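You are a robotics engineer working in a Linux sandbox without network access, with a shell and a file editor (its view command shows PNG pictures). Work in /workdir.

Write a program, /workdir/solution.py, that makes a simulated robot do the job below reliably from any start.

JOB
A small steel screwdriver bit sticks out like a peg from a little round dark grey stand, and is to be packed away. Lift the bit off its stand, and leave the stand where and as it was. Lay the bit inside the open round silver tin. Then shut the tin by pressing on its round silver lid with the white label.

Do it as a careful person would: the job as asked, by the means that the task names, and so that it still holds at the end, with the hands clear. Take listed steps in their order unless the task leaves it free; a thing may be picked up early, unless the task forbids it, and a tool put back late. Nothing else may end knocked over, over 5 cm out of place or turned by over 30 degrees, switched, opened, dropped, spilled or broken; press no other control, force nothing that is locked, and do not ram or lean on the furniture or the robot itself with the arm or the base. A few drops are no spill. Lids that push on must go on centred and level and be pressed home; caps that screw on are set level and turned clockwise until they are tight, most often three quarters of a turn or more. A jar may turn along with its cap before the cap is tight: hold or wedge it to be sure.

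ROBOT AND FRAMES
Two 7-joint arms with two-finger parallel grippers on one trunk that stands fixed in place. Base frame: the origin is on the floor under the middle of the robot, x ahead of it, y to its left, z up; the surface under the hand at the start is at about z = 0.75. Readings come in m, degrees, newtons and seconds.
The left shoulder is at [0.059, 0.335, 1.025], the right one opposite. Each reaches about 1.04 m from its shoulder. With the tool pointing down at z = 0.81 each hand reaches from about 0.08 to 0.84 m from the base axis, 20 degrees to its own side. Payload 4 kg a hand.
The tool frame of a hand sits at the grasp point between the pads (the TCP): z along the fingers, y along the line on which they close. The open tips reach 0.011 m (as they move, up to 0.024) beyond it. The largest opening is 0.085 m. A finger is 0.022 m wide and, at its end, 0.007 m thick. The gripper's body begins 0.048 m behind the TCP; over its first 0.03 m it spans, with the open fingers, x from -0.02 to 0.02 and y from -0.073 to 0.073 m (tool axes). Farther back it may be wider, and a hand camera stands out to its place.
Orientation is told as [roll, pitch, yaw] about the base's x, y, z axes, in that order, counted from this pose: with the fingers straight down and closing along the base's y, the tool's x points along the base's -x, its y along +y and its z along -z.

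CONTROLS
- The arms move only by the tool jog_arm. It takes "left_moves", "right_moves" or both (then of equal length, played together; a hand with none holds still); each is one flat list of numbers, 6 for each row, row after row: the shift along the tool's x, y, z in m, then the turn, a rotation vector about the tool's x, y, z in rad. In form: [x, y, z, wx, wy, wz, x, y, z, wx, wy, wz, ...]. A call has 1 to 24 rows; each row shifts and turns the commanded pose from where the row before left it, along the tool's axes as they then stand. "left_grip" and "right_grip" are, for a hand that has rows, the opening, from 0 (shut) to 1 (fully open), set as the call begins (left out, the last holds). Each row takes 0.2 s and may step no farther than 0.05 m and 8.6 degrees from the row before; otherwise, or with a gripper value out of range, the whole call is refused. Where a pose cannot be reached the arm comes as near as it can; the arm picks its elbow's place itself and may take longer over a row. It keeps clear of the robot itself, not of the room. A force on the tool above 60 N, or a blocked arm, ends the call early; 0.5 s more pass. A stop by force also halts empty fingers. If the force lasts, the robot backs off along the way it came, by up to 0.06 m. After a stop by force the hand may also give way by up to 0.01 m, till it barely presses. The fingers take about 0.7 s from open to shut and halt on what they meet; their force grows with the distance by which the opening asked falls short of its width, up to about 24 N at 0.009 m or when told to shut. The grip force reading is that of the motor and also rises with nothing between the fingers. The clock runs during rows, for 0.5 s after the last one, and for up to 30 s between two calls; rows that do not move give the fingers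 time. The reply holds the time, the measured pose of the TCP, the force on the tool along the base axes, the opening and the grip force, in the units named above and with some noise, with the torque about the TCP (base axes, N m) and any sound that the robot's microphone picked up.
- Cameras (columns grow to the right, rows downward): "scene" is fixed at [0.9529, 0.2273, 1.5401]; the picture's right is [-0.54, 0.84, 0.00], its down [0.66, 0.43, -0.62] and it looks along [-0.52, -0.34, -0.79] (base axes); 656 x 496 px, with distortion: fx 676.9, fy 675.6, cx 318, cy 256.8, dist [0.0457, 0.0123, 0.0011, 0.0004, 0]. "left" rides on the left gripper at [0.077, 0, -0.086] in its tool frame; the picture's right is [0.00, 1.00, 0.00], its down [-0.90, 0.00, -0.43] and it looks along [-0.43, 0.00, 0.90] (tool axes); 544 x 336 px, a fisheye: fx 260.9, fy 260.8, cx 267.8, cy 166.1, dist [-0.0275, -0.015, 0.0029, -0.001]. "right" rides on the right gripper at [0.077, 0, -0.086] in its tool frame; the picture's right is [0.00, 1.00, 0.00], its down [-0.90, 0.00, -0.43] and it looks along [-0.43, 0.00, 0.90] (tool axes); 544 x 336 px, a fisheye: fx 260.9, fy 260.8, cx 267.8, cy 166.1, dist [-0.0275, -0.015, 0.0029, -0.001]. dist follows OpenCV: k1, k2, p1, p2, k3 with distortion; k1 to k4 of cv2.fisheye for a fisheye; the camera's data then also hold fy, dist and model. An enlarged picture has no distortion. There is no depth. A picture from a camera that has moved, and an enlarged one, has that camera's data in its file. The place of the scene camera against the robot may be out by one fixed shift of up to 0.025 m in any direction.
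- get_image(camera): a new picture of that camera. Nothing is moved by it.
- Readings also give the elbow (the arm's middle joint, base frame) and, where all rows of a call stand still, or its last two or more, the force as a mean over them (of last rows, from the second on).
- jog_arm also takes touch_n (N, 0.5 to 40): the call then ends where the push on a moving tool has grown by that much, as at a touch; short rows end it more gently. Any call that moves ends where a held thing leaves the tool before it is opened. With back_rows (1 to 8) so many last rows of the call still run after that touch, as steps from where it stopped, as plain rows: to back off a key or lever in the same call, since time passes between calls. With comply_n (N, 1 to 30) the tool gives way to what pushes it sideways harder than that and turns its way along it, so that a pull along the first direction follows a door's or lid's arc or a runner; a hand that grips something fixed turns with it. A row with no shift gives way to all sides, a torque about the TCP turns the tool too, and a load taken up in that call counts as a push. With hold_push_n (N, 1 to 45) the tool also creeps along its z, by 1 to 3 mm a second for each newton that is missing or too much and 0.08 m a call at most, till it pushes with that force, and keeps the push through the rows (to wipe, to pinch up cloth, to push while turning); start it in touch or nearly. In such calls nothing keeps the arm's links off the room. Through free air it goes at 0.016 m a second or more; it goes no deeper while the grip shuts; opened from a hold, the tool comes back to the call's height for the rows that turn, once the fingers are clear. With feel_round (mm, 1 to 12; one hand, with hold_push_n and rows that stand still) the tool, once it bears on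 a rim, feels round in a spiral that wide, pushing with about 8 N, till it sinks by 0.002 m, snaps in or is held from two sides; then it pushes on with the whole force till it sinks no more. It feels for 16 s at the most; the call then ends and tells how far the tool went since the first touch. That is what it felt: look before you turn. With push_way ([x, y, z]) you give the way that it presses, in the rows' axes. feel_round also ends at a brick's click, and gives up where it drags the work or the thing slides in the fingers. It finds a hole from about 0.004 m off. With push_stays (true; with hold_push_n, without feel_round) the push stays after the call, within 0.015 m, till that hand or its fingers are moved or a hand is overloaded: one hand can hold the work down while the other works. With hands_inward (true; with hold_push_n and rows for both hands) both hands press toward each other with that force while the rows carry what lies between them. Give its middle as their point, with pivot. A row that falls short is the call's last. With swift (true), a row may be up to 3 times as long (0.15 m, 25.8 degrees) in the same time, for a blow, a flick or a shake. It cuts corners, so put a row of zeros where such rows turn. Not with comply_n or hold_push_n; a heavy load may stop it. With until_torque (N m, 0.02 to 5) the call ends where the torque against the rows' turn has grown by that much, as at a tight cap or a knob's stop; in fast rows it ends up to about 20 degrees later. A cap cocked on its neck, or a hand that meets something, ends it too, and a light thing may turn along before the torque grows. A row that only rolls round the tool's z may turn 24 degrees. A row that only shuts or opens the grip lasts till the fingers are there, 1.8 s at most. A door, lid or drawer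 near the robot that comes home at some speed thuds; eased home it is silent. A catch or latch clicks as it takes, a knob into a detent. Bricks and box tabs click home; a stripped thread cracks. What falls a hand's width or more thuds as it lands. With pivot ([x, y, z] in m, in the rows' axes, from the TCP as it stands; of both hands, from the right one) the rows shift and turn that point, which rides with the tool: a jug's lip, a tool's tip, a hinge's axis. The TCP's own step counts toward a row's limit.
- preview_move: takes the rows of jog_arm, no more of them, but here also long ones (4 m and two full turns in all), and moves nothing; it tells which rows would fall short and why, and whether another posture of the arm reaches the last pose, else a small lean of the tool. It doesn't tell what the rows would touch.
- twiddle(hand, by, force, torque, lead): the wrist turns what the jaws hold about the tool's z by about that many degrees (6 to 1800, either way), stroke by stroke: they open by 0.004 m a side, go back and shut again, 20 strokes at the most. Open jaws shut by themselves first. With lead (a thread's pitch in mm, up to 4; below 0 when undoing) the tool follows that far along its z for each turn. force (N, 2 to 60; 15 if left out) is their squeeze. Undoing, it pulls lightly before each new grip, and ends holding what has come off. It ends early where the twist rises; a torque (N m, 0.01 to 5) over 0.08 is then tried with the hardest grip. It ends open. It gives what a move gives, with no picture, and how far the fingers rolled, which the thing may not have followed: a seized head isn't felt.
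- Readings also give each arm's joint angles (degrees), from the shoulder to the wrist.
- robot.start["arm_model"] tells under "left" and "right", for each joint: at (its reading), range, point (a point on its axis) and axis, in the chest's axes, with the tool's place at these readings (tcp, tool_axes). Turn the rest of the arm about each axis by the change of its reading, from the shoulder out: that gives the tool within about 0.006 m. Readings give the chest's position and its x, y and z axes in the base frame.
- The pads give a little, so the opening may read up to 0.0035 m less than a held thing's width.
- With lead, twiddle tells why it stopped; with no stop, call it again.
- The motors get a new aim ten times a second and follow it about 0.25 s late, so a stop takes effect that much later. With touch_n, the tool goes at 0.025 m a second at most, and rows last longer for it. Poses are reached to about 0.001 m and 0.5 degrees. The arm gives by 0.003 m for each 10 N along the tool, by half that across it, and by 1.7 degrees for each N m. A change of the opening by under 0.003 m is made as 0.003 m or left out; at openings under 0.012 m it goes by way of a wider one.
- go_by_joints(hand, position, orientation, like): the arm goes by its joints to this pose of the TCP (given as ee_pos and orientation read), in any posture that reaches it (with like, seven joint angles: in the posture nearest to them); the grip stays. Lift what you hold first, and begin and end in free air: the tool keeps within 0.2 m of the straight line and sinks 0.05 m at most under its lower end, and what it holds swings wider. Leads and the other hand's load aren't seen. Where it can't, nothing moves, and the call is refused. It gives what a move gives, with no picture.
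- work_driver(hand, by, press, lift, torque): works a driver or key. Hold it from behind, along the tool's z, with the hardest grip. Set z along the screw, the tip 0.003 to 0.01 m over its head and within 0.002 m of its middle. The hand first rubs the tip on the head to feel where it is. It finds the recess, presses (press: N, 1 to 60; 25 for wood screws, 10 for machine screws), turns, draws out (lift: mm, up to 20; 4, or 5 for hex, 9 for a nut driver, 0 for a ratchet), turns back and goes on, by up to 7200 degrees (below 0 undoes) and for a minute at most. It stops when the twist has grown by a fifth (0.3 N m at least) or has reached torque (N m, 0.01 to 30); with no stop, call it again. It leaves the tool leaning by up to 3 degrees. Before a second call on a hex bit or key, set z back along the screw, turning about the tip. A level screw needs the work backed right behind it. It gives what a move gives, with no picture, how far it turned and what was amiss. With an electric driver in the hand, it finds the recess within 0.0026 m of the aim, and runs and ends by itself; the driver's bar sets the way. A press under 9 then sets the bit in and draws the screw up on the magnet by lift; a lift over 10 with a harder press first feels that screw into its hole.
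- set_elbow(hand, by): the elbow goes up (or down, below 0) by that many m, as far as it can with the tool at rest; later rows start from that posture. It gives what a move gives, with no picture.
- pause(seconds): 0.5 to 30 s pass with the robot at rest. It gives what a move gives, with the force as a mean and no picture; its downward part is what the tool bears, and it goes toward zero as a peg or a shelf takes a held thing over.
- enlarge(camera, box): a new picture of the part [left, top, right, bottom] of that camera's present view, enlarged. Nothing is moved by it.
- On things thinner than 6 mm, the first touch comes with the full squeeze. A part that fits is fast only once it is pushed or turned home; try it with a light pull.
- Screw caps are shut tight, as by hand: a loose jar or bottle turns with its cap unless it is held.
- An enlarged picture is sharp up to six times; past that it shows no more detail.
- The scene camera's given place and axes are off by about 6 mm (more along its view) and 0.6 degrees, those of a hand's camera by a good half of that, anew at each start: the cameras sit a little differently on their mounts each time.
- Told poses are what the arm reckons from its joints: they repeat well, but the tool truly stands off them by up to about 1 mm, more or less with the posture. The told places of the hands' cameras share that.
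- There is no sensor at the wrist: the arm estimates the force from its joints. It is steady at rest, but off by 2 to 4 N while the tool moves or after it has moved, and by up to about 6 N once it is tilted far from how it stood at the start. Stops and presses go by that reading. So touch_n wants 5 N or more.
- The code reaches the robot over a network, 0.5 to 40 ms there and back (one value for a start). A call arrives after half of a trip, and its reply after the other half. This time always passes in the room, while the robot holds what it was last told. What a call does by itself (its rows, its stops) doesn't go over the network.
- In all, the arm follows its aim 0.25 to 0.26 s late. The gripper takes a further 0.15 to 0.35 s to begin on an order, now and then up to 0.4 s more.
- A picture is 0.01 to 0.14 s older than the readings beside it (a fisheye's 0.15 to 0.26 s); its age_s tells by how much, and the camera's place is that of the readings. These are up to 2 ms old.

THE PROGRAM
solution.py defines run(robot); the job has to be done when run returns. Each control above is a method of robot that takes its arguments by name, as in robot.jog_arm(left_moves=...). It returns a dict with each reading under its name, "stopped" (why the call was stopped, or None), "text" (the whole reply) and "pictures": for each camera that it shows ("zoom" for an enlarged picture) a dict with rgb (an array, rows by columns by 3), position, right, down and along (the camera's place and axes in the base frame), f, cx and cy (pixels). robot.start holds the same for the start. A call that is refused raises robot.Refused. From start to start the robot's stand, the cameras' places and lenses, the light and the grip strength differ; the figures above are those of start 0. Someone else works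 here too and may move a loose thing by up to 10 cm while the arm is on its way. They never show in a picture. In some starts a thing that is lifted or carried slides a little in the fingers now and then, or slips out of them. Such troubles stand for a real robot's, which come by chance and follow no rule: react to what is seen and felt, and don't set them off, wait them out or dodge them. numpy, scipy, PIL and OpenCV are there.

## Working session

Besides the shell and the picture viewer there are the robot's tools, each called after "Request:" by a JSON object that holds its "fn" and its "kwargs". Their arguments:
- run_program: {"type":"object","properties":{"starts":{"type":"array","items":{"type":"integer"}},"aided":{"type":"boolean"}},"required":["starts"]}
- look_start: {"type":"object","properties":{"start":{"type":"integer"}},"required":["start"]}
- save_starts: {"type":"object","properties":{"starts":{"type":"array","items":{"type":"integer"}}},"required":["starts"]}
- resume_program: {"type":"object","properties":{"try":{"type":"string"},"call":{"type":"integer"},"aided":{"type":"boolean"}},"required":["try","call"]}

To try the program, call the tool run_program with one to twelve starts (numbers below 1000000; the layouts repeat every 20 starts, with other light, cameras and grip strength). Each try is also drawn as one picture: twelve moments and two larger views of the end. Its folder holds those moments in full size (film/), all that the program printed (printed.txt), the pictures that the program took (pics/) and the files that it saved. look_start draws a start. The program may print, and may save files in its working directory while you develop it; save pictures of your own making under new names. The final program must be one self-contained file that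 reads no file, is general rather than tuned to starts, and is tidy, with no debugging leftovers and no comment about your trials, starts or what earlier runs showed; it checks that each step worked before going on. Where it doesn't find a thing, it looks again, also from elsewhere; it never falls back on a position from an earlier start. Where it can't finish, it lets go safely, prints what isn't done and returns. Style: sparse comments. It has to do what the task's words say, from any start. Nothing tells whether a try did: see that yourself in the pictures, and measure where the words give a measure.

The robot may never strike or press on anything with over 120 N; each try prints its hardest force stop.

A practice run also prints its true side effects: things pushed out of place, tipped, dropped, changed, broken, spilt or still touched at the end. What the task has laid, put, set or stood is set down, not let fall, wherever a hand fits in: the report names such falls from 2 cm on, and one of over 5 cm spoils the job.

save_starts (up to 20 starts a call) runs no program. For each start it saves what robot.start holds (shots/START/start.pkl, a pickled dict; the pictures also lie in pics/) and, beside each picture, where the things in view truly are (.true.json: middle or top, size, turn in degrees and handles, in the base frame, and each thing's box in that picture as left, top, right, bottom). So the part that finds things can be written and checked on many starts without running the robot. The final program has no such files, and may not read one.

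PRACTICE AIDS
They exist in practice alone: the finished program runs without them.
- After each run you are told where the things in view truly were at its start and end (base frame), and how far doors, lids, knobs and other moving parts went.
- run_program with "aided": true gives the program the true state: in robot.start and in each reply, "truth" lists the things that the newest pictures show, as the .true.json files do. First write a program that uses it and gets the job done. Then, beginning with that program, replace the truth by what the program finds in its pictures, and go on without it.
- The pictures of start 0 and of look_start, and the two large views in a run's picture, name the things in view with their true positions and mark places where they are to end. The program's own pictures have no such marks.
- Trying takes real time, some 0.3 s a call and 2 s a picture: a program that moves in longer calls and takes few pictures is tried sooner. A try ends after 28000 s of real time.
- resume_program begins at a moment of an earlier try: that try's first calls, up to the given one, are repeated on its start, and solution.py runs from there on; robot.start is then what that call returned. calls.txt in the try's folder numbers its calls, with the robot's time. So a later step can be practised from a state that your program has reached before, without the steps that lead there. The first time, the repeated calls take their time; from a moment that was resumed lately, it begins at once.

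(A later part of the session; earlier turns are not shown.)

View /workdir/pics/scenes0.png

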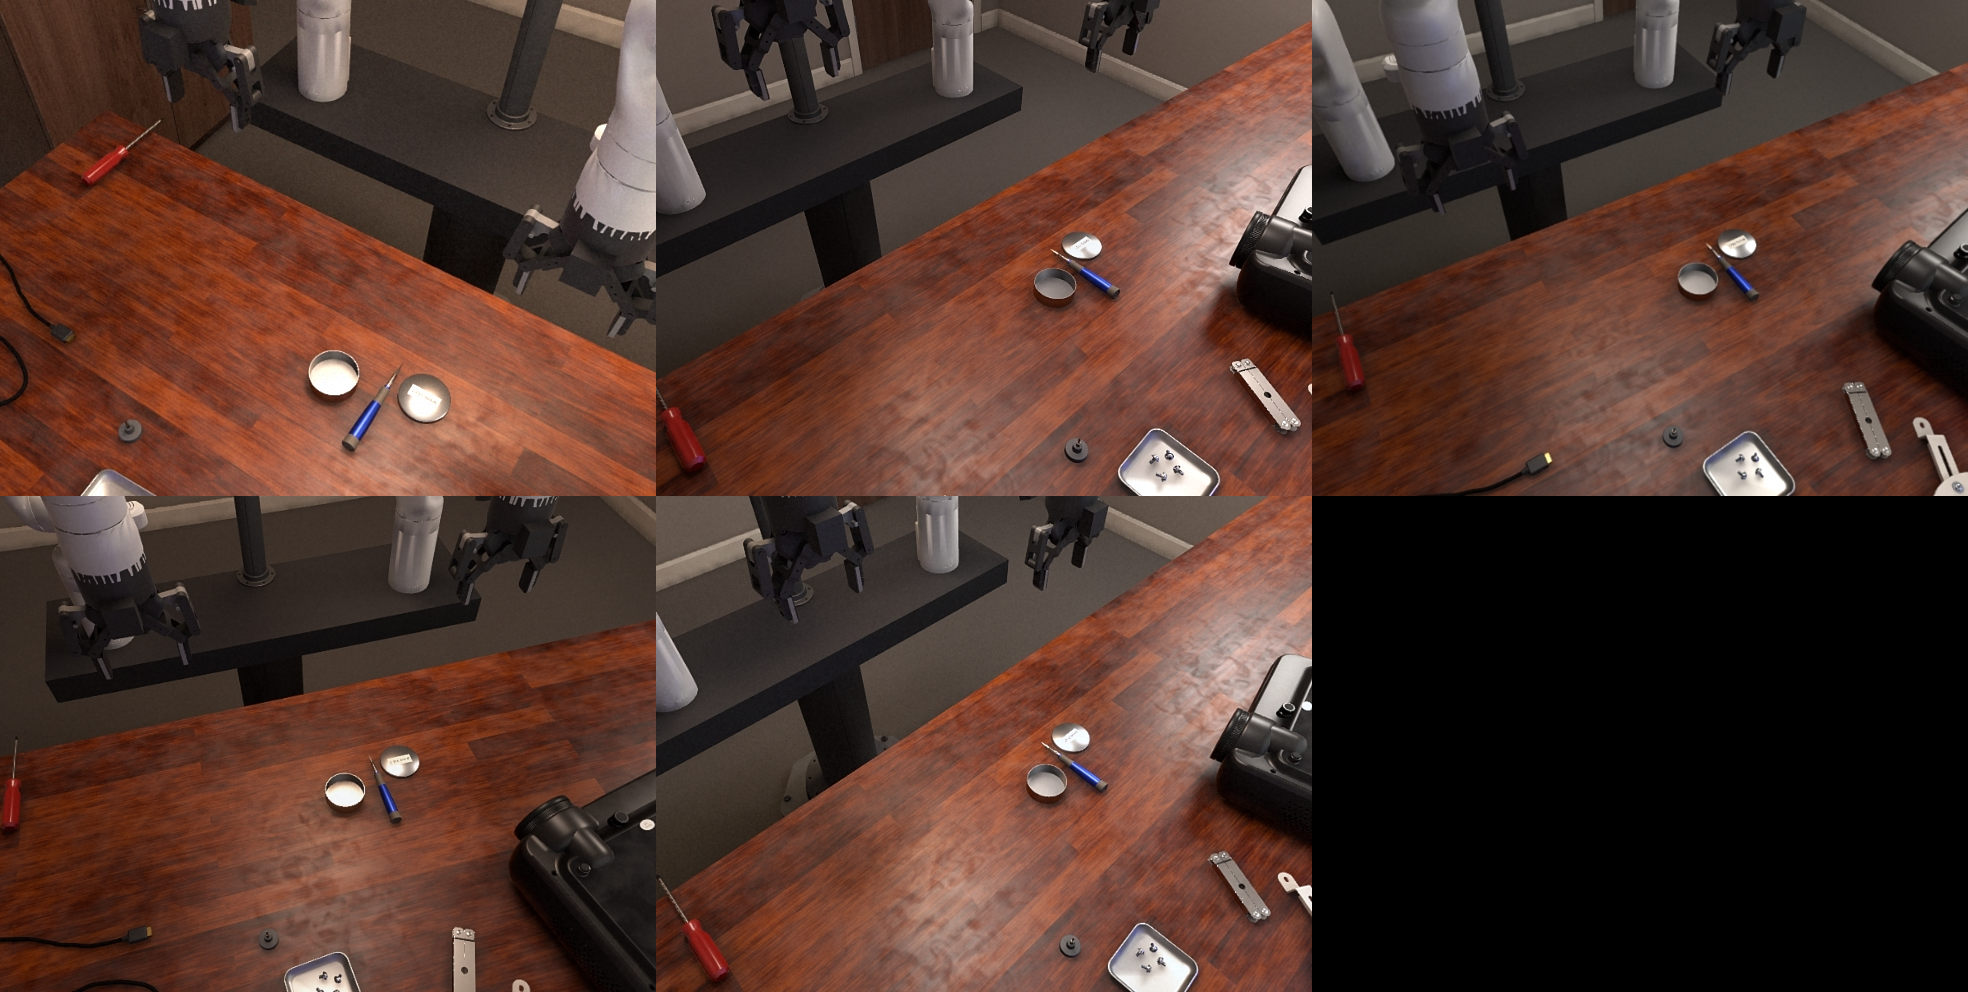

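View /workdir/pics/scenes1.png

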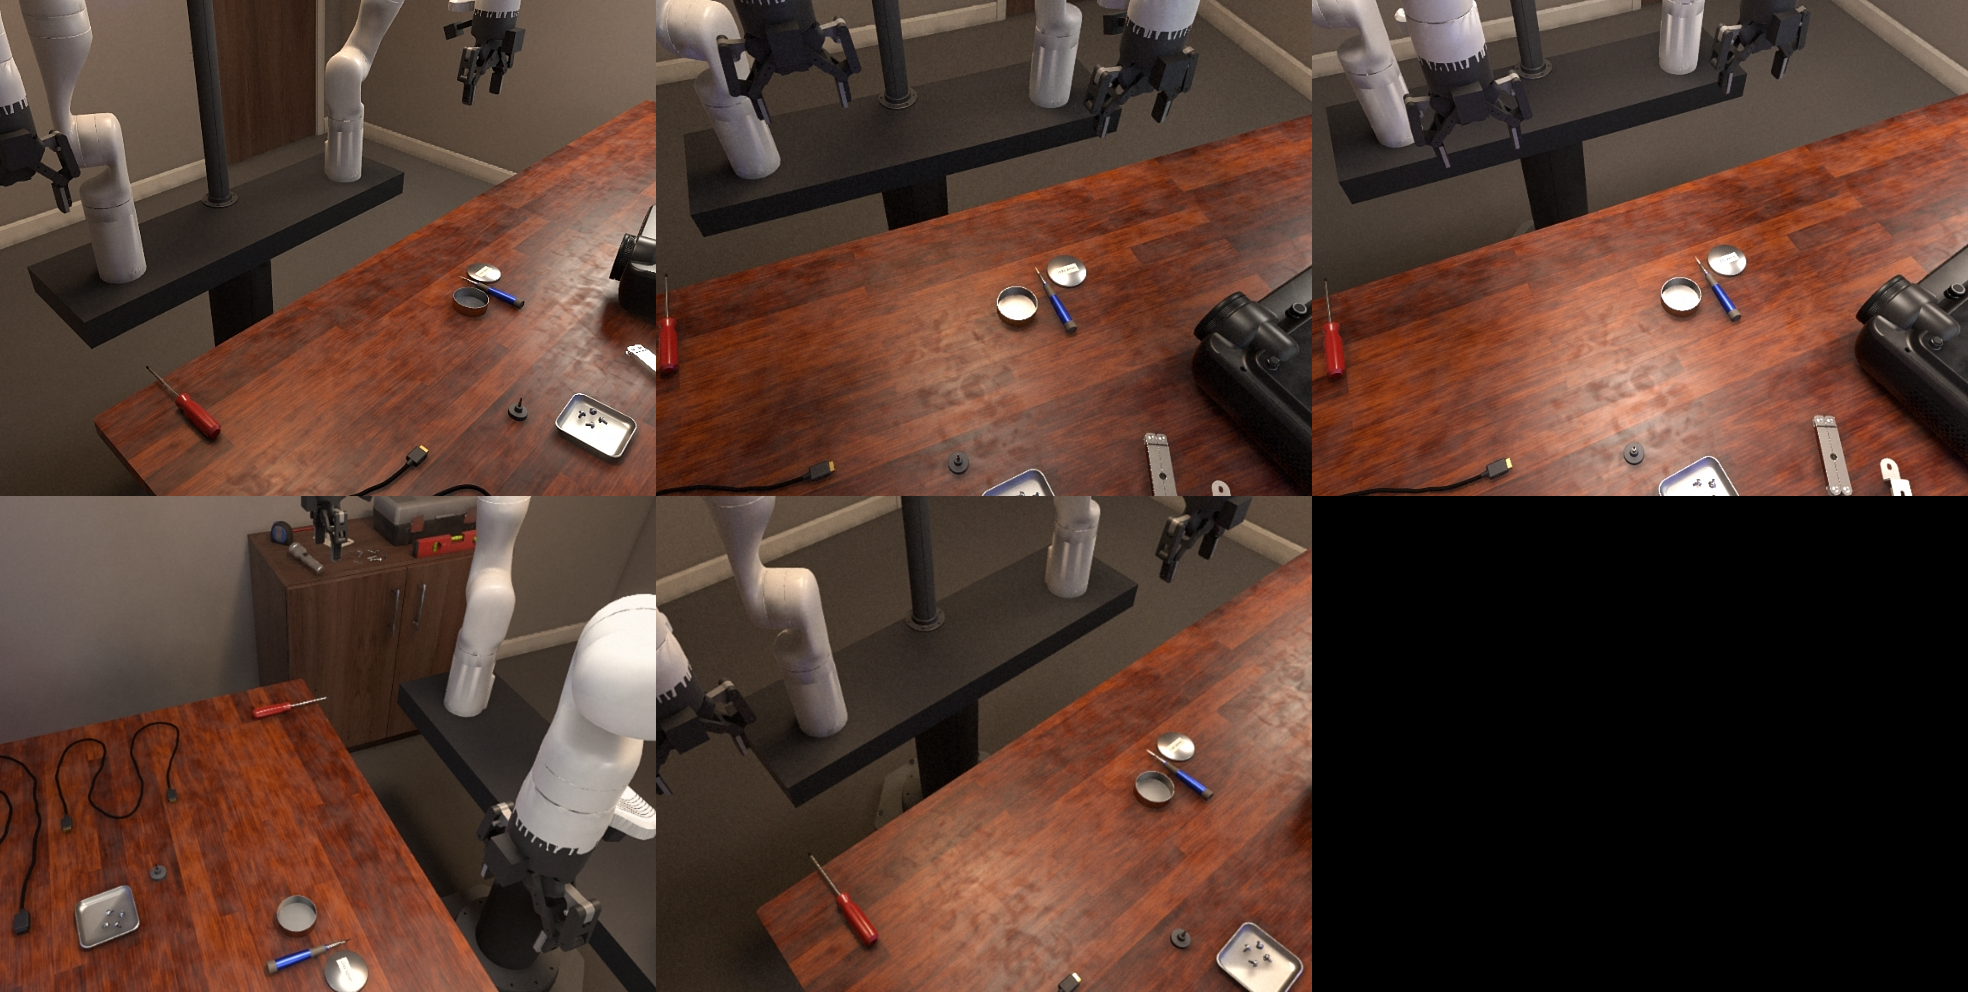

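View /workdir/pics/scenes2.png

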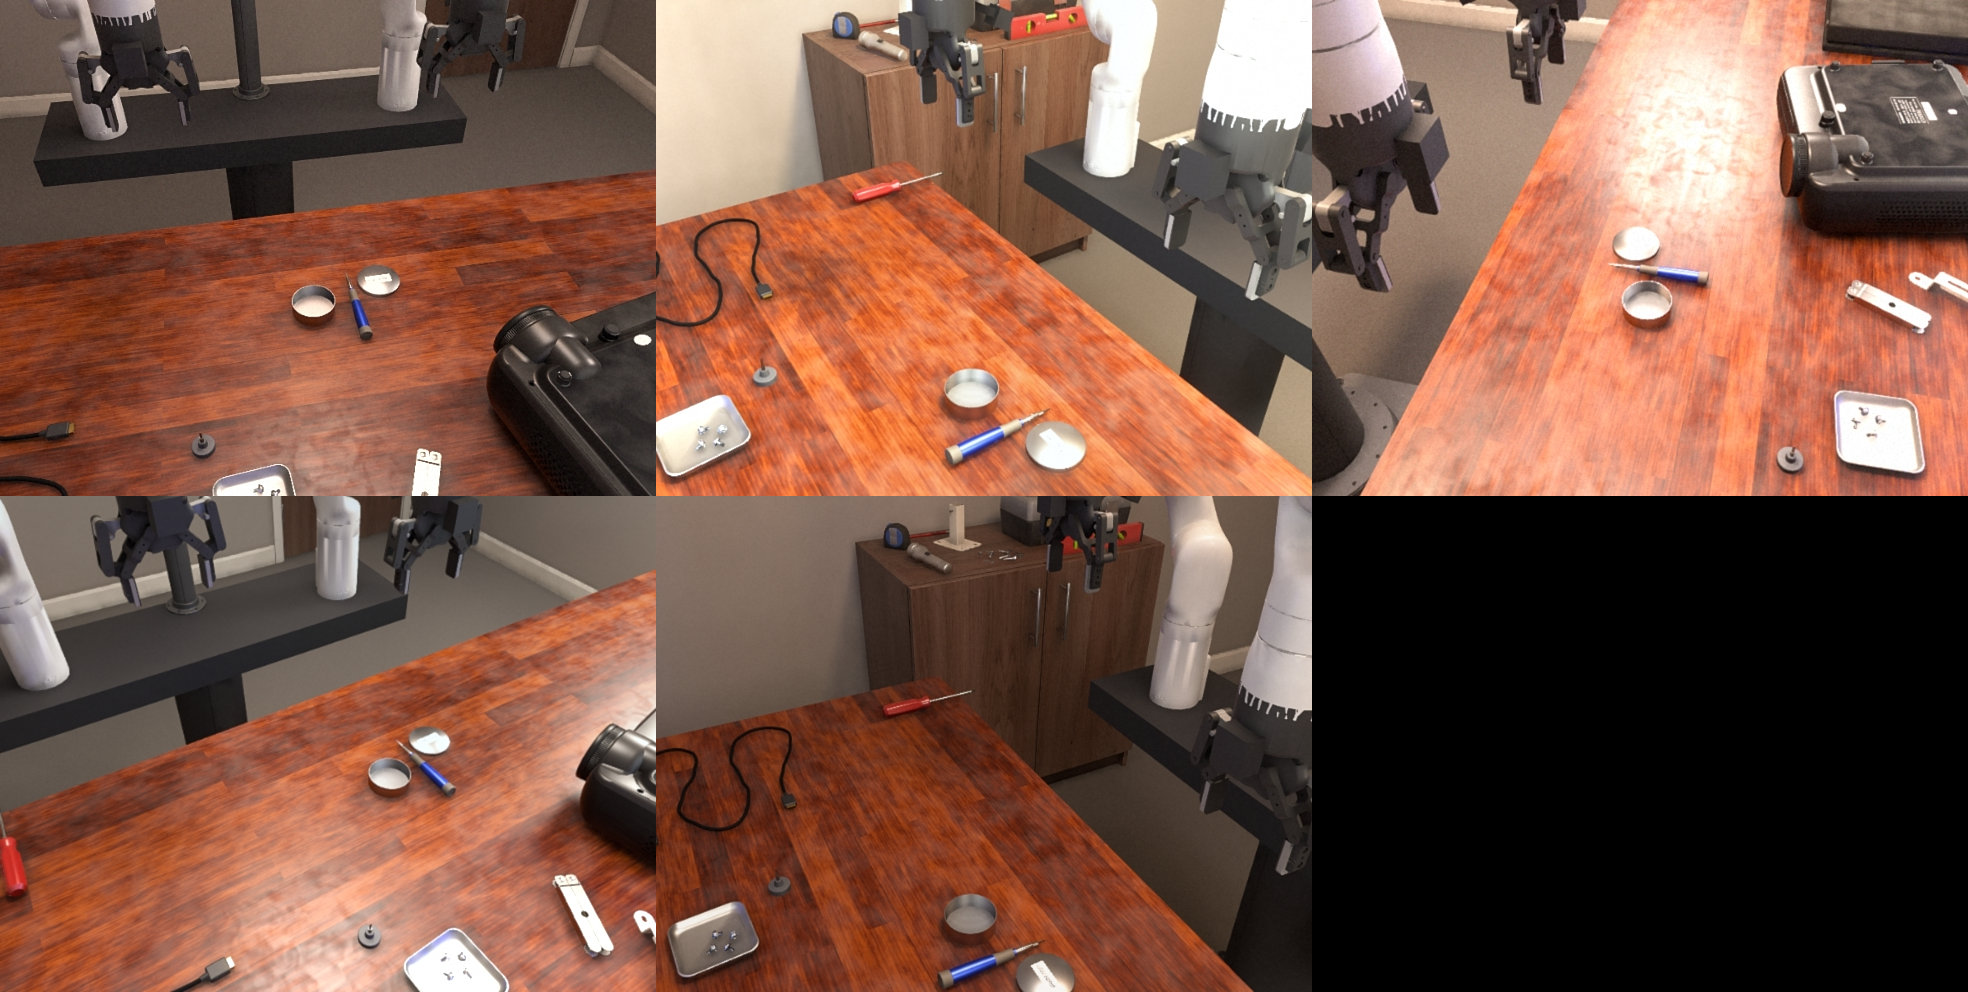

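View /workdir/pics/scenes3.png

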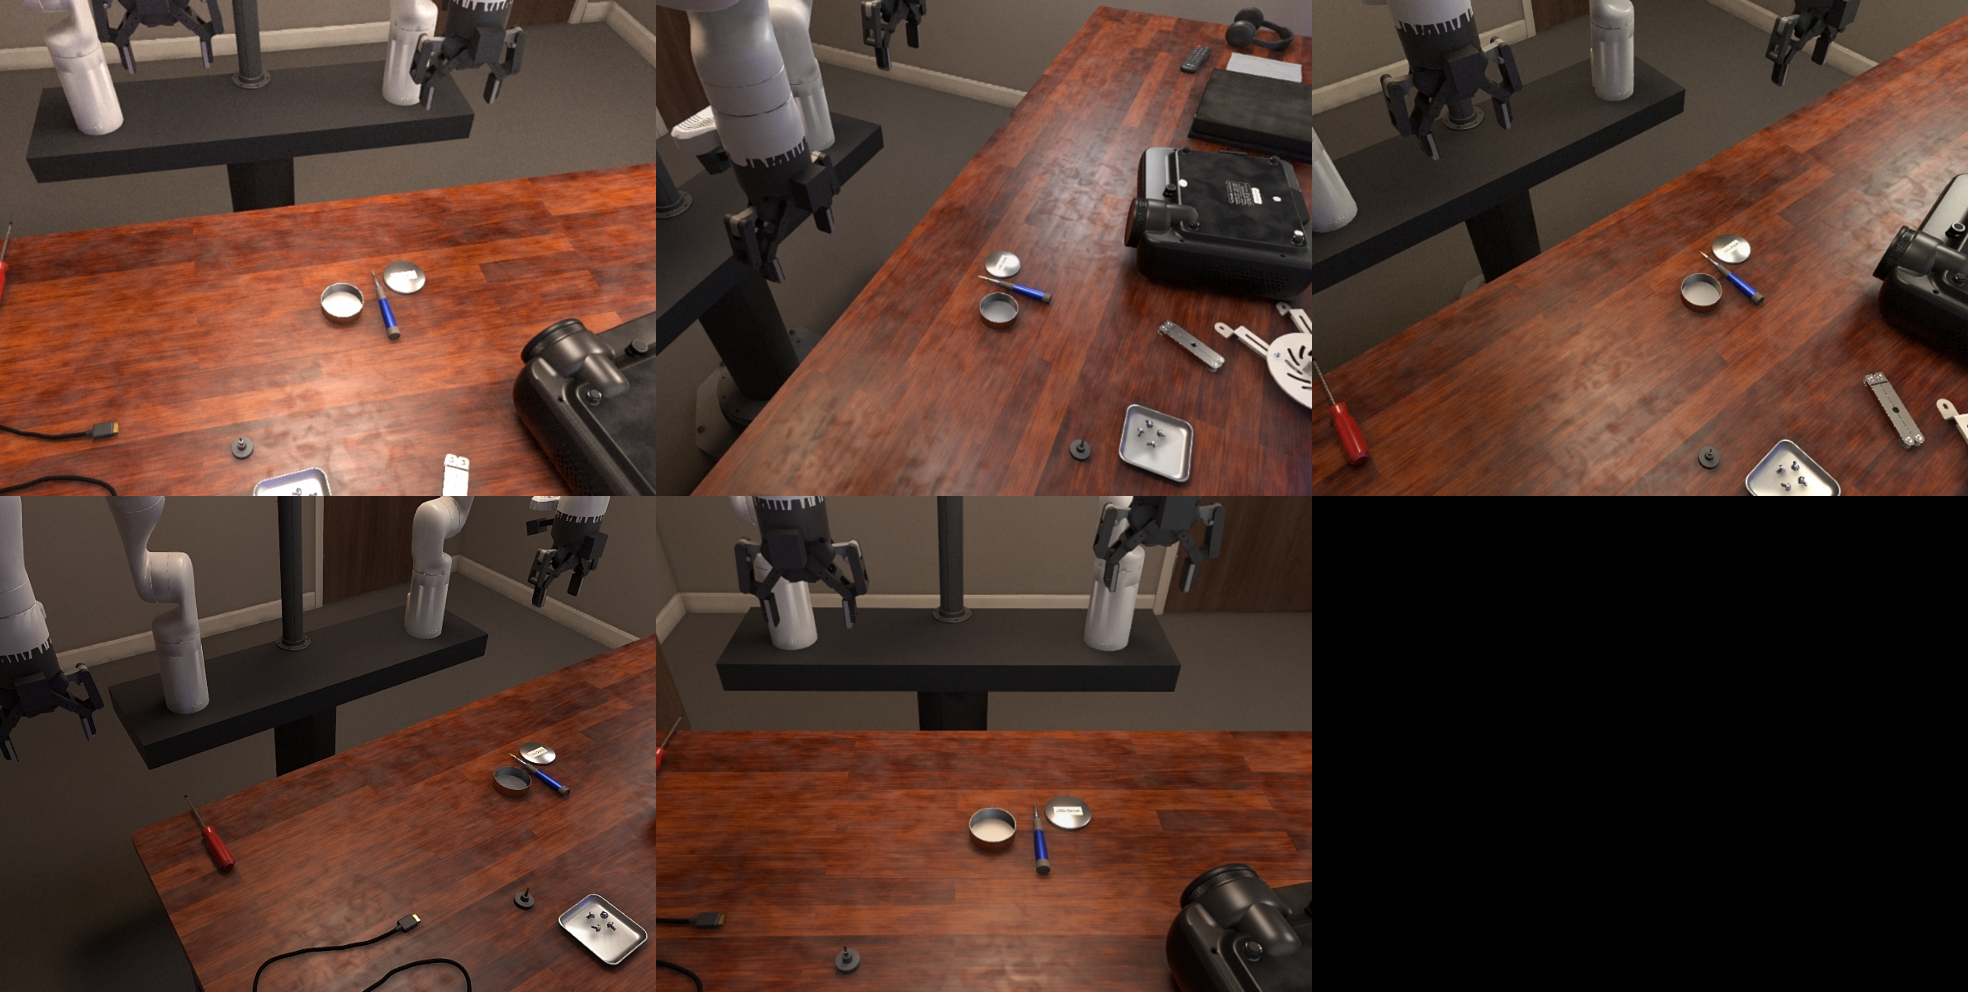

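```bash
mkdir -p /workdir/dev; cd /workdir; cat > dev/kin.py <<'E'
import pickle,numpy as np
from scipy.spatial.transform import Rotation as Rot
from scipy.optimize import least_squares
D=pickle.load(open('/workdir/shots/0/start.pkl','rb'))
R0=np.diag([-1.,1,-1])
def fk(h,q):
    m=D['arm_model'][h]
    R=np.eye(3);t=np.zeros(3);pts=[]
    for i in range(7):
        a=np.array(m['axis'][i]);a/=np.linalg.norm(a);p=np.array(m['point'][i])
        pts.append(R@p+t+[0,0,1.025])
        r=Rot.from_rotvec(a*np.radians(q[i]-m['at'][i])).as_matrix()
        t=t+R@(p-r@p);R=R@r
    return R@np.array(m['tcp'])+t+[0,0,1.025],R@np.array(m['tool_axes']).T,pts
def ik(h,p,R,q0=None):
    m=D['arm_model'][h]
    q0=np.array(m['at']) if q0 is None else q0
    lo,hi=np.array(m['range']).T
    def f(q):
        P,Q,_=fk(h,q)
        return np.r_[P-p,0.2*Rot.from_matrix(Q@R.T).as_rotvec(),1e-6*(q-q0)]
    s=least_squares(f,np.clip(q0,lo+1e-3,hi-1e-3),bounds=(lo,hi))
    return s.x,np.linalg.norm(s.fun[:6])
def pose(az,tilt,roll):
    return Rot.from_euler('z',az,degrees=True).as_matrix()@Rot.from_euler('y',-tilt,degrees=True).as_matrix()@Rot.from_euler('z',roll,degrees=True).as_matrix()@R0
if __name__=='__main__':
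    np.set_printoptions(precision=3,suppress=True,linewidth=150)
    for P in [(0.875,-0.15,0.78),(0.875,-0.15,0.85),(0.95,-0.1,0.78),(0.775,-0.15,0.78),(0.68,0.02,0.77),(0.68,0.02,0.87),(0.64,0.13,0.77),(0.64,0.13,0.87)]:
        for h in ['right','left']:
            sy=-.335 if h=='right' else .335
            az=np.degrees(np.arctan2(P[1]-sy,P[0]-.059))
            for tilt in [0,10,20,30,45,60]:
                q,e=ik(h,np.array(P),pose(az,tilt,0))
                if e<1e-3:
                    print(P,h,round(az),tilt,q.round(0));break
            else: print(P,h,'no')
    for h in ['right','left']:
      for P in [(0.68,0.02,0.8),(0.58,0.02,0.8)]:
        q=None
        for yaw in list(range(0,-181,-30))+list(range(0,181,30)):
            if yaw==0:q=None
            q,e=ik(h,np.array(P),pose(yaw,0,0),q);print(h,P,yaw,q.round(0),round(e,4))
E
python3 dev/kin.py
```

```text
(0.875, -0.15, 0.78) right 13 20 [  9.  83. -43.  12.  45.  68. 175.]
(0.875, -0.15, 0.78) left -31 45 [ 27.  86. -28.  16.  33.  35. 173.]
(0.875, -0.15, 0.85) right 13 30 [  2.  68. -36.  42.  43.  48. 163.]
(0.875, -0.15, 0.85) left -31 45 [ 27.  81. -28.  15.  32.  41. 174.]
(0.95, -0.1, 0.78) right 15 45 [  7.  80. -30.  35.  47.  26. 159.]
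(0.95, -0.1, 0.78) left -26 60 [ 23.  91. -22.  18.  37.  14. 165.]
(0.775, -0.15, 0.78) right 14 10 [  4.  71. -37.  42.  39.  65. 165.]
(0.775, -0.15, 0.78) left -34 30 [ 27.  77. -29.  31.  35.  46. 169.]
(0.68, 0.02, 0.77) right 30 0 [ 23.  77. -37.  27.  37.  81. 171.]
(0.68, 0.02, 0.77) left -27 0 [ 18.  72. -31.  37.  31.  75. 169.]
(0.68, 0.02, 0.87) right 30 0 [ 25.  74. -40.  15.  39.  95. 175.]
(0.68, 0.02, 0.87) left -27 0 [ 20.  67. -32.  29.  29.  87. 172.]
(0.64, 0.13, 0.77) right 39 10 [ 28.  73. -39.  41.  41.  65. 165.]
(0.64, 0.13, 0.77) left -19 0 [  5.  61. -32.  66.  32.  61. 161.]
(0.64, 0.13, 0.87) right 39 10 [ 29.  67. -40.  34.  39.  76. 168.]
(0.64, 0.13, 0.87) left -19 0 [  4.  55. -35.  61.  29.  72. 163.]
right (0.68, 0.02, 0.8) 0 [ 23.  75. -35.  25.  34.  84. 143.] 0.0
right (0.68, 0.02, 0.8) -30 [ 24.  75. -32.  25.  31.  84. 113.] 0.0
right (0.68, 0.02, 0.8) -60 [ 24.  74. -29.  25.  28.  84.  84.] 0.0
right (0.68, 0.02, 0.8) -90 [ 25.  74. -25.  25.  24.  83.  55.] 0.0
right (0.68, 0.02, 0.8) -120 [ 25.  74. -22.  25.  21.  83.  25.] 0.0
right (0.68, 0.02, 0.8) -150 [ 26.  73. -18.  25.  18.  83.  -4.] 0.0
right (0.68, 0.02, 0.8) -180 [ 27.  73. -15.  25.  14.  82. -33.] 0.0
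right (0.68, 0.02, 0.8) 0 [ 23.  75. -35.  25.  34.  84. 143.] 0.0
right (0.68, 0.02, 0.8) 30 [ 23.  75. -38.  25.  37.  85. 172.] 0.0
right (0.68, 0.02, 0.8) 60 [ 11.  85. -92.  49.  93.  91. 175.] 0.034
right (0.68, 0.02, 0.8) 90 [  6.  76. -75.  73.  91.  73. 175.] 0.0936
right (0.68, 0.02, 0.8) 120 [ 31.  72.  10.  26. 170. -82.  93.] 0.0
right (0.68, 0.02, 0.8) 150 [ 31.  72.   7.  26. 174. -82. 122.] 0.0
right (0.68, 0.02, 0.8) 180 [ 30.  72.   6.  26. 175. -82. 152.] 0.0
right (0.58, 0.02, 0.8) 0 [ 19.  61. -36.  61.  34.  67. 127.] 0.0
right (0.58, 0.02, 0.8) -30 [ 21.  60. -30.  61.  28.  65. 100.] 0.0
right (0.58, 0.02, 0.8) -60 [ 24.  59. -23.  61.  22.  64.  74.] 0.0
right (0.58, 0.02, 0.8) -90 [ 27.  58. -16.  62.  15.  63.  47.] 0.0
right (0.58, 0.02, 0.8) -120 [30. 57. -9. 62.  9. 62. 21.] 0.0
right (0.58, 0.02, 0.8) -150 [33. 56. -2. 62.  2. 62. -5.] 0.0
right (0.58, 0.02, 0.8) -180 [ 36.  56.   5.  62.  -4.  62. -31.] 0.0
right (0.58, 0.02, 0.8) 0 [ 19.  61. -36.  61.  34.  67. 127.] 0.0
right (0.58, 0.02, 0.8) 30 [ 17.  63. -42.  61.  40.  69. 154.] 0.0
right (0.58, 0.02, 0.8) 60 [ 11.  72. -66.  61.  62.  80. 175.] 0.0
right (0.58, 0.02, 0.8) 90 [  5.  82. -89.  79.  92.  88. 175.] 0.0555
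right (0.58, 0.02, 0.8) 120 [ 38.  56.   9.  62. 172. -62.  91.] 0.0
right (0.58, 0.02, 0.8) 150 [ 37.  56.   7.  62. 173. -62. 120.] 0.0
right (0.58, 0.02, 0.8) 180 [ 37.  56.   6.  62. 174. -62. 150.] 0.0
left (0.68, 0.02, 0.8) 0 [ 19.  70. -28.  36.  27.  78. 144.] 0.0
left (0.68, 0.02, 0.8) -30 [ 18.  71. -32.  36.  31.  79. 173.] 0.0
left (0.68, 0.02, 0.8) -60 [  6.  85. -93.  54.  92.  92. 175.] 0.0318
left (0.68, 0.02, 0.8) -90 [  1.  75. -74.  78.  91.  72. 175.] 0.093
left (0.68, 0.02, 0.8) -120 [ 29.  67.  11.  37. 170. -76.  97.] 0.0
left (0.68, 0.02, 0.8) -150 [ 28.  67.   6.  37. 174. -76. 126.] 0.0
left (0.68, 0.02, 0.8) -180 [ 28.  67.   5.  37. 175. -76. 155.] 0.0
left (0.68, 0.02, 0.8) 0 [ 19.  70. -28.  36.  27.  78. 144.] 0.0
left (0.68, 0.02, 0.8) 30 [ 20.  69. -24.  36.  23.  77. 116.] 0.0
left (0.68, 0.02, 0.8) 60 [ 22.  69. -19.  36.  18.  77.  87.] 0.0
left (0.68, 0.02, 0.8) 90 [ 23.  68. -14.  36.  13.  76.  59.] 0.0
left (0.68, 0.02, 0.8) 120 [24. 68. -9. 37.  9. 76. 30.] 0.0
left (0.68, 0.02, 0.8) 150 [25. 68. -4. 37.  4. 76.  2.] 0.0
left (0.68, 0.02, 0.8) 180 [ 27.  67.   1.  37.  -1.  76. -26.] 0.0
left (0.58, 0.02, 0.8) 0 [ 17.  57. -29.  68.  27.  62. 132.] 0.0
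left (0.58, 0.02, 0.8) -30 [ 15.  59. -35.  67.  33.  64. 159.] 0.0
left (0.58, 0.02, 0.8) -60 [  6.  70. -66.  67.  62.  77. 175.] 0.0
left (0.58, 0.02, 0.8) -90 [  1.  82. -90.  84.  92.  89. 175.] 0.0551
left (0.58, 0.02, 0.8) -120 [ 35.  54.   9.  69. 172. -59.  94.] 0.0
left (0.58, 0.02, 0.8) -150 [ 34.  53.   7.  68. 173. -58. 124.] 0.0
left (0.58, 0.02, 0.8) -180 [ 34.  53.   6.  68. 174. -58. 153.] 0.0
left (0.58, 0.02, 0.8) 0 [ 17.  57. -29.  68.  27.  62. 132.] 0.0
left (0.58, 0.02, 0.8) 30 [ 21.  56. -22.  68.  21.  60. 106.] 0.0
left (0.58, 0.02, 0.8) 60 [ 24.  55. -15.  68.  14.  59.  80.] 0.0
left (0.58, 0.02, 0.8) 90 [27. 54. -7. 68.  7. 58. 55.] 0.0
left (0.58, 0.02, 0.8) 120 [31. 54.  0. 68. -0. 58. 29.] 0.0
left (0.58, 0.02, 0.8) 150 [34. 53.  7. 69. -7. 58.  4.] 0.0
left (0.58, 0.02, 0.8) 180 [ 38.  54.  15.  69. -14.  59. -22.] 0.0
```

```bash
cd /workdir; cat > dev/base.py <<'E'
import numpy as np, cv2, pickle
from scipy.spatial.transform import Rotation as Rot
R0=np.diag([-1.,1,-1])
def pose(az,tilt=0,roll=0):
    return Rot.from_euler('ZYZ',[az,-tilt,roll],degrees=True).as_matrix()@R0
class B:
    def __init__(s,robot):
        s.r=robot; s.last=robot.start; s.truth={}
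        s.note(robot.start)
    def note(s,r):
        if 'left_ee_pos' in r: s.last=r
        tr=r.get('truth')
        if tr:
            for t in (tr['things'] if isinstance(tr,dict) else tr): s.truth[t['name']]=t
        return r
    def at(s,h):
        return np.array(s.last[h+'_ee_pos']),Rot.from_euler('xyz',s.last[h+'_orientation'],degrees=True).as_matrix()@R0
    def rows(s,h,p,R,step=0.04,turn=8):
        p0,Ra=s.at(h); R=Ra if R is None else R
        w=Rot.from_matrix(Ra.T@R).as_rotvec()
        n=int(max(1,np.ceil(np.linalg.norm(p-p0)/step),np.ceil(np.degrees(np.linalg.norm(w))/turn)))
        out=[]
        for i in range(n):
            Ri=Ra@Rot.from_rotvec(w*i/n).as_matrix()
            out.append(np.r_[Ri.T@(p-p0)/n,w/n])
        return out
    def go(s,h,p,R=None,grip=None,step=0.04,turn=8,show=False,**kw):
        p=np.array(p,float)
        rows=s.rows(h,p,R,step,turn)
        for i in range(0,len(rows),24):
            a={h+'_moves':[float(v) for v in np.ravel(rows[i:i+24])]}
            if grip is not None:a[h+'_grip']=grip
            r=s.note(s.r.jog_arm(**a,**kw))
            if r['stopped']:break
        s.say(h,r,'go %s'%p.round(4))
        if show: print(r['text'])
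        return r
    def say(s,h,r,tag=''):
        print(tag,h,r['clock'],r[h+'_ee_pos'],r[h+'_orientation'],'F',r[h+'_force'],'gap',r[h+'_finger_gap'],r[h+'_grasp_force'],'q',r[h+'_joint angles'],r['stopped'],list(r.get('pictures',{})),[l for l in r['text'].split('\n') if not l.startswith(('left_','right_','chest','clock'))])
    def grip(s,h,g,n=1):
        r=s.note(s.r.jog_arm(**{h+'_moves':[0.]*6*n,h+'_grip':g})); s.say(h,r,'grip'); return r
    def img(s,c):
        return s.note(s.r.get_image(camera=c))['pictures'][c]
    def zoom(s,c,pic,P,half):
        u=project(pic,np.array(P))[0]
        H,W=pic['rgb'].shape[:2]
        hy=half*H/W
        u=np.clip(u,[half,hy],[W-half,H-hy])
        r=s.note(s.r.enlarge(camera=c,box=[int(u[0]-half),int(u[1]-hy),int(u[0]+half),int(u[1]+hy)]))
        return r['pictures']['zoom']
def project(pic,P):
    d=np.atleast_2d(P)-pic['position']
    c=np.stack([d@pic['right'],d@pic['down'],d@pic['along']],-1)
    x,y=c[...,0]/c[...,2],c[...,1]/c[...,2]
    k=pic.get('dist')
    if k is not None and pic.get('model')=='fisheye':
        r=np.hypot(c[...,0],c[...,1])+1e-12;t=np.arctan2(r,c[...,2])
        s=t*(1+k[0]*t**2+k[1]*t**4+k[2]*t**6+k[3]*t**8)/r
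        x,y=c[...,0]*s,c[...,1]*s
    elif k is not None:
        r2=x*x+y*y;s=1+k[0]*r2+k[1]*r2**2+k[4]*r2**3
        x,y=x*s+2*k[2]*x*y+k[3]*(r2+2*x*x),y*s+k[2]*(r2+2*y*y)+2*k[3]*x*y
    return np.stack([pic['f']*x+pic['cx'],pic.get('fy',pic['f'])*y+pic['cy']],-1)
E
cat dev/base.py > solution.py; cat >> solution.py <<'E'
def run(robot):
    b=B(robot)
    print(robot.start.get('truth'))
    S=np.array(b.truth['bit stand']['centre']);T=np.array(b.truth['spares tin']['centre']);L=np.array(b.truth['tin lid']['centre'])
    sc=robot.start['pictures']['scene']
    for P in (S,T,L):
        z=b.zoom('scene',sc,P,54); print({k:(v if k!='rgb' else v.shape) for k,v in z.items()})
    h='right'
    b.go(h,S+[-0.06,-0.01,0.10],pose(13,30),show=True)
    p=b.img(h); z=b.zoom(h,p,S,45); print({k:(v if k!='rgb' else v.shape) for k,v in z.items()})
    b.go(h,S+[-0.03,-0.005,0.06],pose(13,30),grip=0.4)
    p=b.img(h); b.zoom(h,p,S,45)
    b.go(h,S+[-0.06,-0.01,0.10],pose(13,30),grip=1)
    b.go(h,T+[0,0,0.08],pose(0,0))
    p=b.img(h); b.zoom(h,p,T,90)
    b.go(h,T+[0,0,0.08],pose(-90,0))
    p=b.img(h); b.zoom(h,p,T,90)
    b.go(h,[0.45,-0.25,0.95],pose(0,0))
    h='left'
    b.go(h,L+[0,0,0.08],pose(0,0))
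    p=b.img(h); b.zoom(h,p,L,90)
    b.go(h,L+[0,0,0.08],pose(90,0))
    p=b.img(h); b.zoom(h,p,L,90)
    b.go(h,L+[0.0,0,0.04],pose(90,0))
    p=b.img(h); b.zoom(h,p,L,120)
    b.go(h,L+[0,0,0.15],pose(90,0))
E
```

```text
(no output)
```

Request:
{"fn": "run_program", "kwargs": {"starts": [1], "aided": true}}

```text
start 1: the program ran to its end; ended at 23 s after 27 calls; force stops 0; side effects: none; picture: runs/002_start1/film.png
truly, at the start (base frame, m): bit stand middle [0.875, -0.15, 0.758], turned -90.0 degrees; cross bit middle [0.875, -0.15, 0.771], turned -90.0 degrees; spares tin middle [0.68, 0.02, 0.761], turned -90.0 degrees; tin lid middle [0.64, 0.13, 0.754], turned -90.0 degrees; lens cap middle [0.833, 0.267, 0.822], turned -78.0 degrees; precision screwdriver middle [0.69, 0.084, 0.757], turned 83.0 degrees; focus ring middle [0.842, 0.269, 0.822], turned to 20.0 degrees (shut 0.0, open 120.0); tilt foot middle [0.876, 0.344, 0.857], turned -77.0 degrees
truly, at the end (base frame, m): bit stand middle [0.875, -0.15, 0.758], turned -90.0 degrees; cross bit middle [0.875, -0.15, 0.771], turned -90.0 degrees; spares tin middle [0.68, 0.02, 0.761], turned -90.0 degrees; tin lid middle [0.64, 0.13, 0.754], turned -90.0 degrees; flat bit middle [0.625, 0.084, 0.755], turned 83.0 degrees; precision screwdriver middle [0.69, 0.084, 0.757], turned 83.0 degrees; lens cap middle [0.833, 0.267, 0.822], turned -78.0 degrees; focus ring middle [0.842, 0.269, 0.822], turned to 20.0 degrees (shut 0.0, open 120.0); tilt foot middle [0.876, 0.344, 0.857], turned -77.0 degrees; cross-head screwdriver middle [0.504, -0.5, 0.761], turned -90.0 degrees; outer pliers handle middle [0.979, 0.085, 0.756], turned to -0.0 degrees (shut 0.0,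 open 172.0); inner pliers handle middle [0.985, 0.098, 0.756], turned to -0.0 degrees (shut 0.0, open 172.0); pliers jaw middle [1.004, 0.086, 0.756], turned to 0.0 degrees (shut 0.0, open 25.0); mounting screw middle [0.951, -0.072, 0.758], turned -86.0 degrees; mounting screw middle [0.943, -0.091, 0.758], turned 49.0 degrees; mounting screw middle [0.969, -0.08, 0.758], turned -130.0 degrees
truly, parts that move: focus ring turns from 0 (shut) to 120 (open) degrees: 20 at the start, 20 to 20 on the way, 20 at the end; outer pliers handle turns from 0 (shut) to 172 (open) degrees: -0 at the start, -0 to -0 on the way, -0 at the end; inner pliers handle turns from 0 (shut) to 172 (open) degrees: -0 at the start, -0 to -0 on the way, -0 at the end; pliers jaw turns from 0 (shut) to 25 (open) degrees: 0 at the start, 0 to 0 on the way, 0 at the end
about the tool's z of: [360.0, -30.0]
chest position: [0.0001, -0.0, 1.025]
chest axes: [[1.0, 0.0001, 0.0], [-0.0001, 1.0, 0.0], [0.0, 0.0, 1.0]]
{'position': array([ 0.7082, -0.1852,  0.8933]), 'right': array([-0.2277,  0.9738, -0.002 ]), 'down': array([0.554 , 0.1313, 0.8221]), 'along': array([ 0.8008,  0.1861, -0.5694]), 'f': 1542.5, 'cx': 301.4, 'cy': 382.1, 'age_s': 0.241, 'rgb': (544, 544, 3)}
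go [ 0.845 -0.155  0.818] right 4.6 [0.8444, -0.1552, 0.818] [0.0, -30.2, 13.0] F [0.6, 1.4, -1.0] gap 0.034 0.0 q [-2.5, 67.2, -41.0, 55.1, 54.8, 41.7, 152.0] None [] ["right joints allow a turn about the tool's z of: [360.0, -30.0]"]
go [ 0.815 -0.16   0.858] right 6.0 [0.8144, -0.1599, 0.8582] [0.2, -29.8, 13.0] F [0.6, 1.0, 0.6] gap 0.0853 0.1 q [-4.6, 60.8, -41.7, 62.3, 53.6, 42.4, 149.9] None [] ["right joints allow a turn about the tool's z of: [360.0, -30.0]"]
go [0.68  0.02  0.841] right 7.8 [0.681, 0.021, 0.8402] [0.0, -0.5, -0.2] F [-0.3, 0.2, -0.3] gap 0.0853 0.0 q [23.9, 73.9, -40.4, 20.8, 38.8, 89.6, 142.6] None [] ["right joints allow a turn about the tool's z of: [320.0, -30.0]"]
go [0.68  0.02  0.841] right 10.8 [0.6804, 0.0198, 0.8422] [-0.4, -0.1, -90.0] F [1.0, 0.1, 0.2] gap 0.0853 0.0 q [24.9, 74.2, -35.6, 18.0, 34.0, 91.4, 54.7] None [] ["right joints allow a turn about the tool's z of: [230.0, -120.0]"]
go [ 0.45 -0.25  0.95] right 14.0 [0.45, -0.2506, 0.9487] [0.1, 0.0, 0.1] F [0.4, 0.2, -0.4] gap 0.0853 0.1 q [-34.3, 37.1, -72.4, 102.3, 37.8, 69.6, 131.0] None [] ["right joints allow a turn about the tool's z of: [350.0, -80.0]"]
go [0.64  0.13  0.834] left 16.7 [0.6399, 0.1305, 0.835] [-0.1, -0.1, 0.0] F [0.6, -0.6, -1.2] gap 0.0853 0.1 q [0.9, 59.2, -43.3, 63.3, 38.6, 70.8, 138.6] None [] ["left joints allow a turn about the tool's z of: [40.0, -360.0]"]
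go [0.64  0.13  0.834] left 20.4 [0.6402, 0.1295, 0.8328] [0.2, 0.0, 90.0] F [2.5, -0.9, 0.4] gap 0.0853 0.1 q [8.5, 54.8, -23.5, 63.3, 20.8, 66.0, 58.6] None [] ["left joints allow a turn about the tool's z of: [130.0, -270.0]"]
go [0.64  0.13  0.794] left 21.3 [0.6396, 0.131, 0.7944] [-0.1, -0.1, 90.0] F [0.3, 0.6, -1.1] gap 0.0853 0.0 q [8.7, 57.2, -22.5, 65.8, 21.8, 60.9, 57.7] None [] ["left joints allow a turn about the tool's z of: [130.0, -270.0]"]
go [0.64  0.13  0.904] left 23.2 [0.6402, 0.1299, 0.903] [-0.1, -0.1, 90.0] F [1.1, 1.5, -1.7] gap 0.0853 0.1 q [8.8, 50.5, -24.1, 58.5, 19.3, 74.4, 59.9] None [] ["left joints allow a turn about the tool's z of: [130.0, -270.0]"]
```

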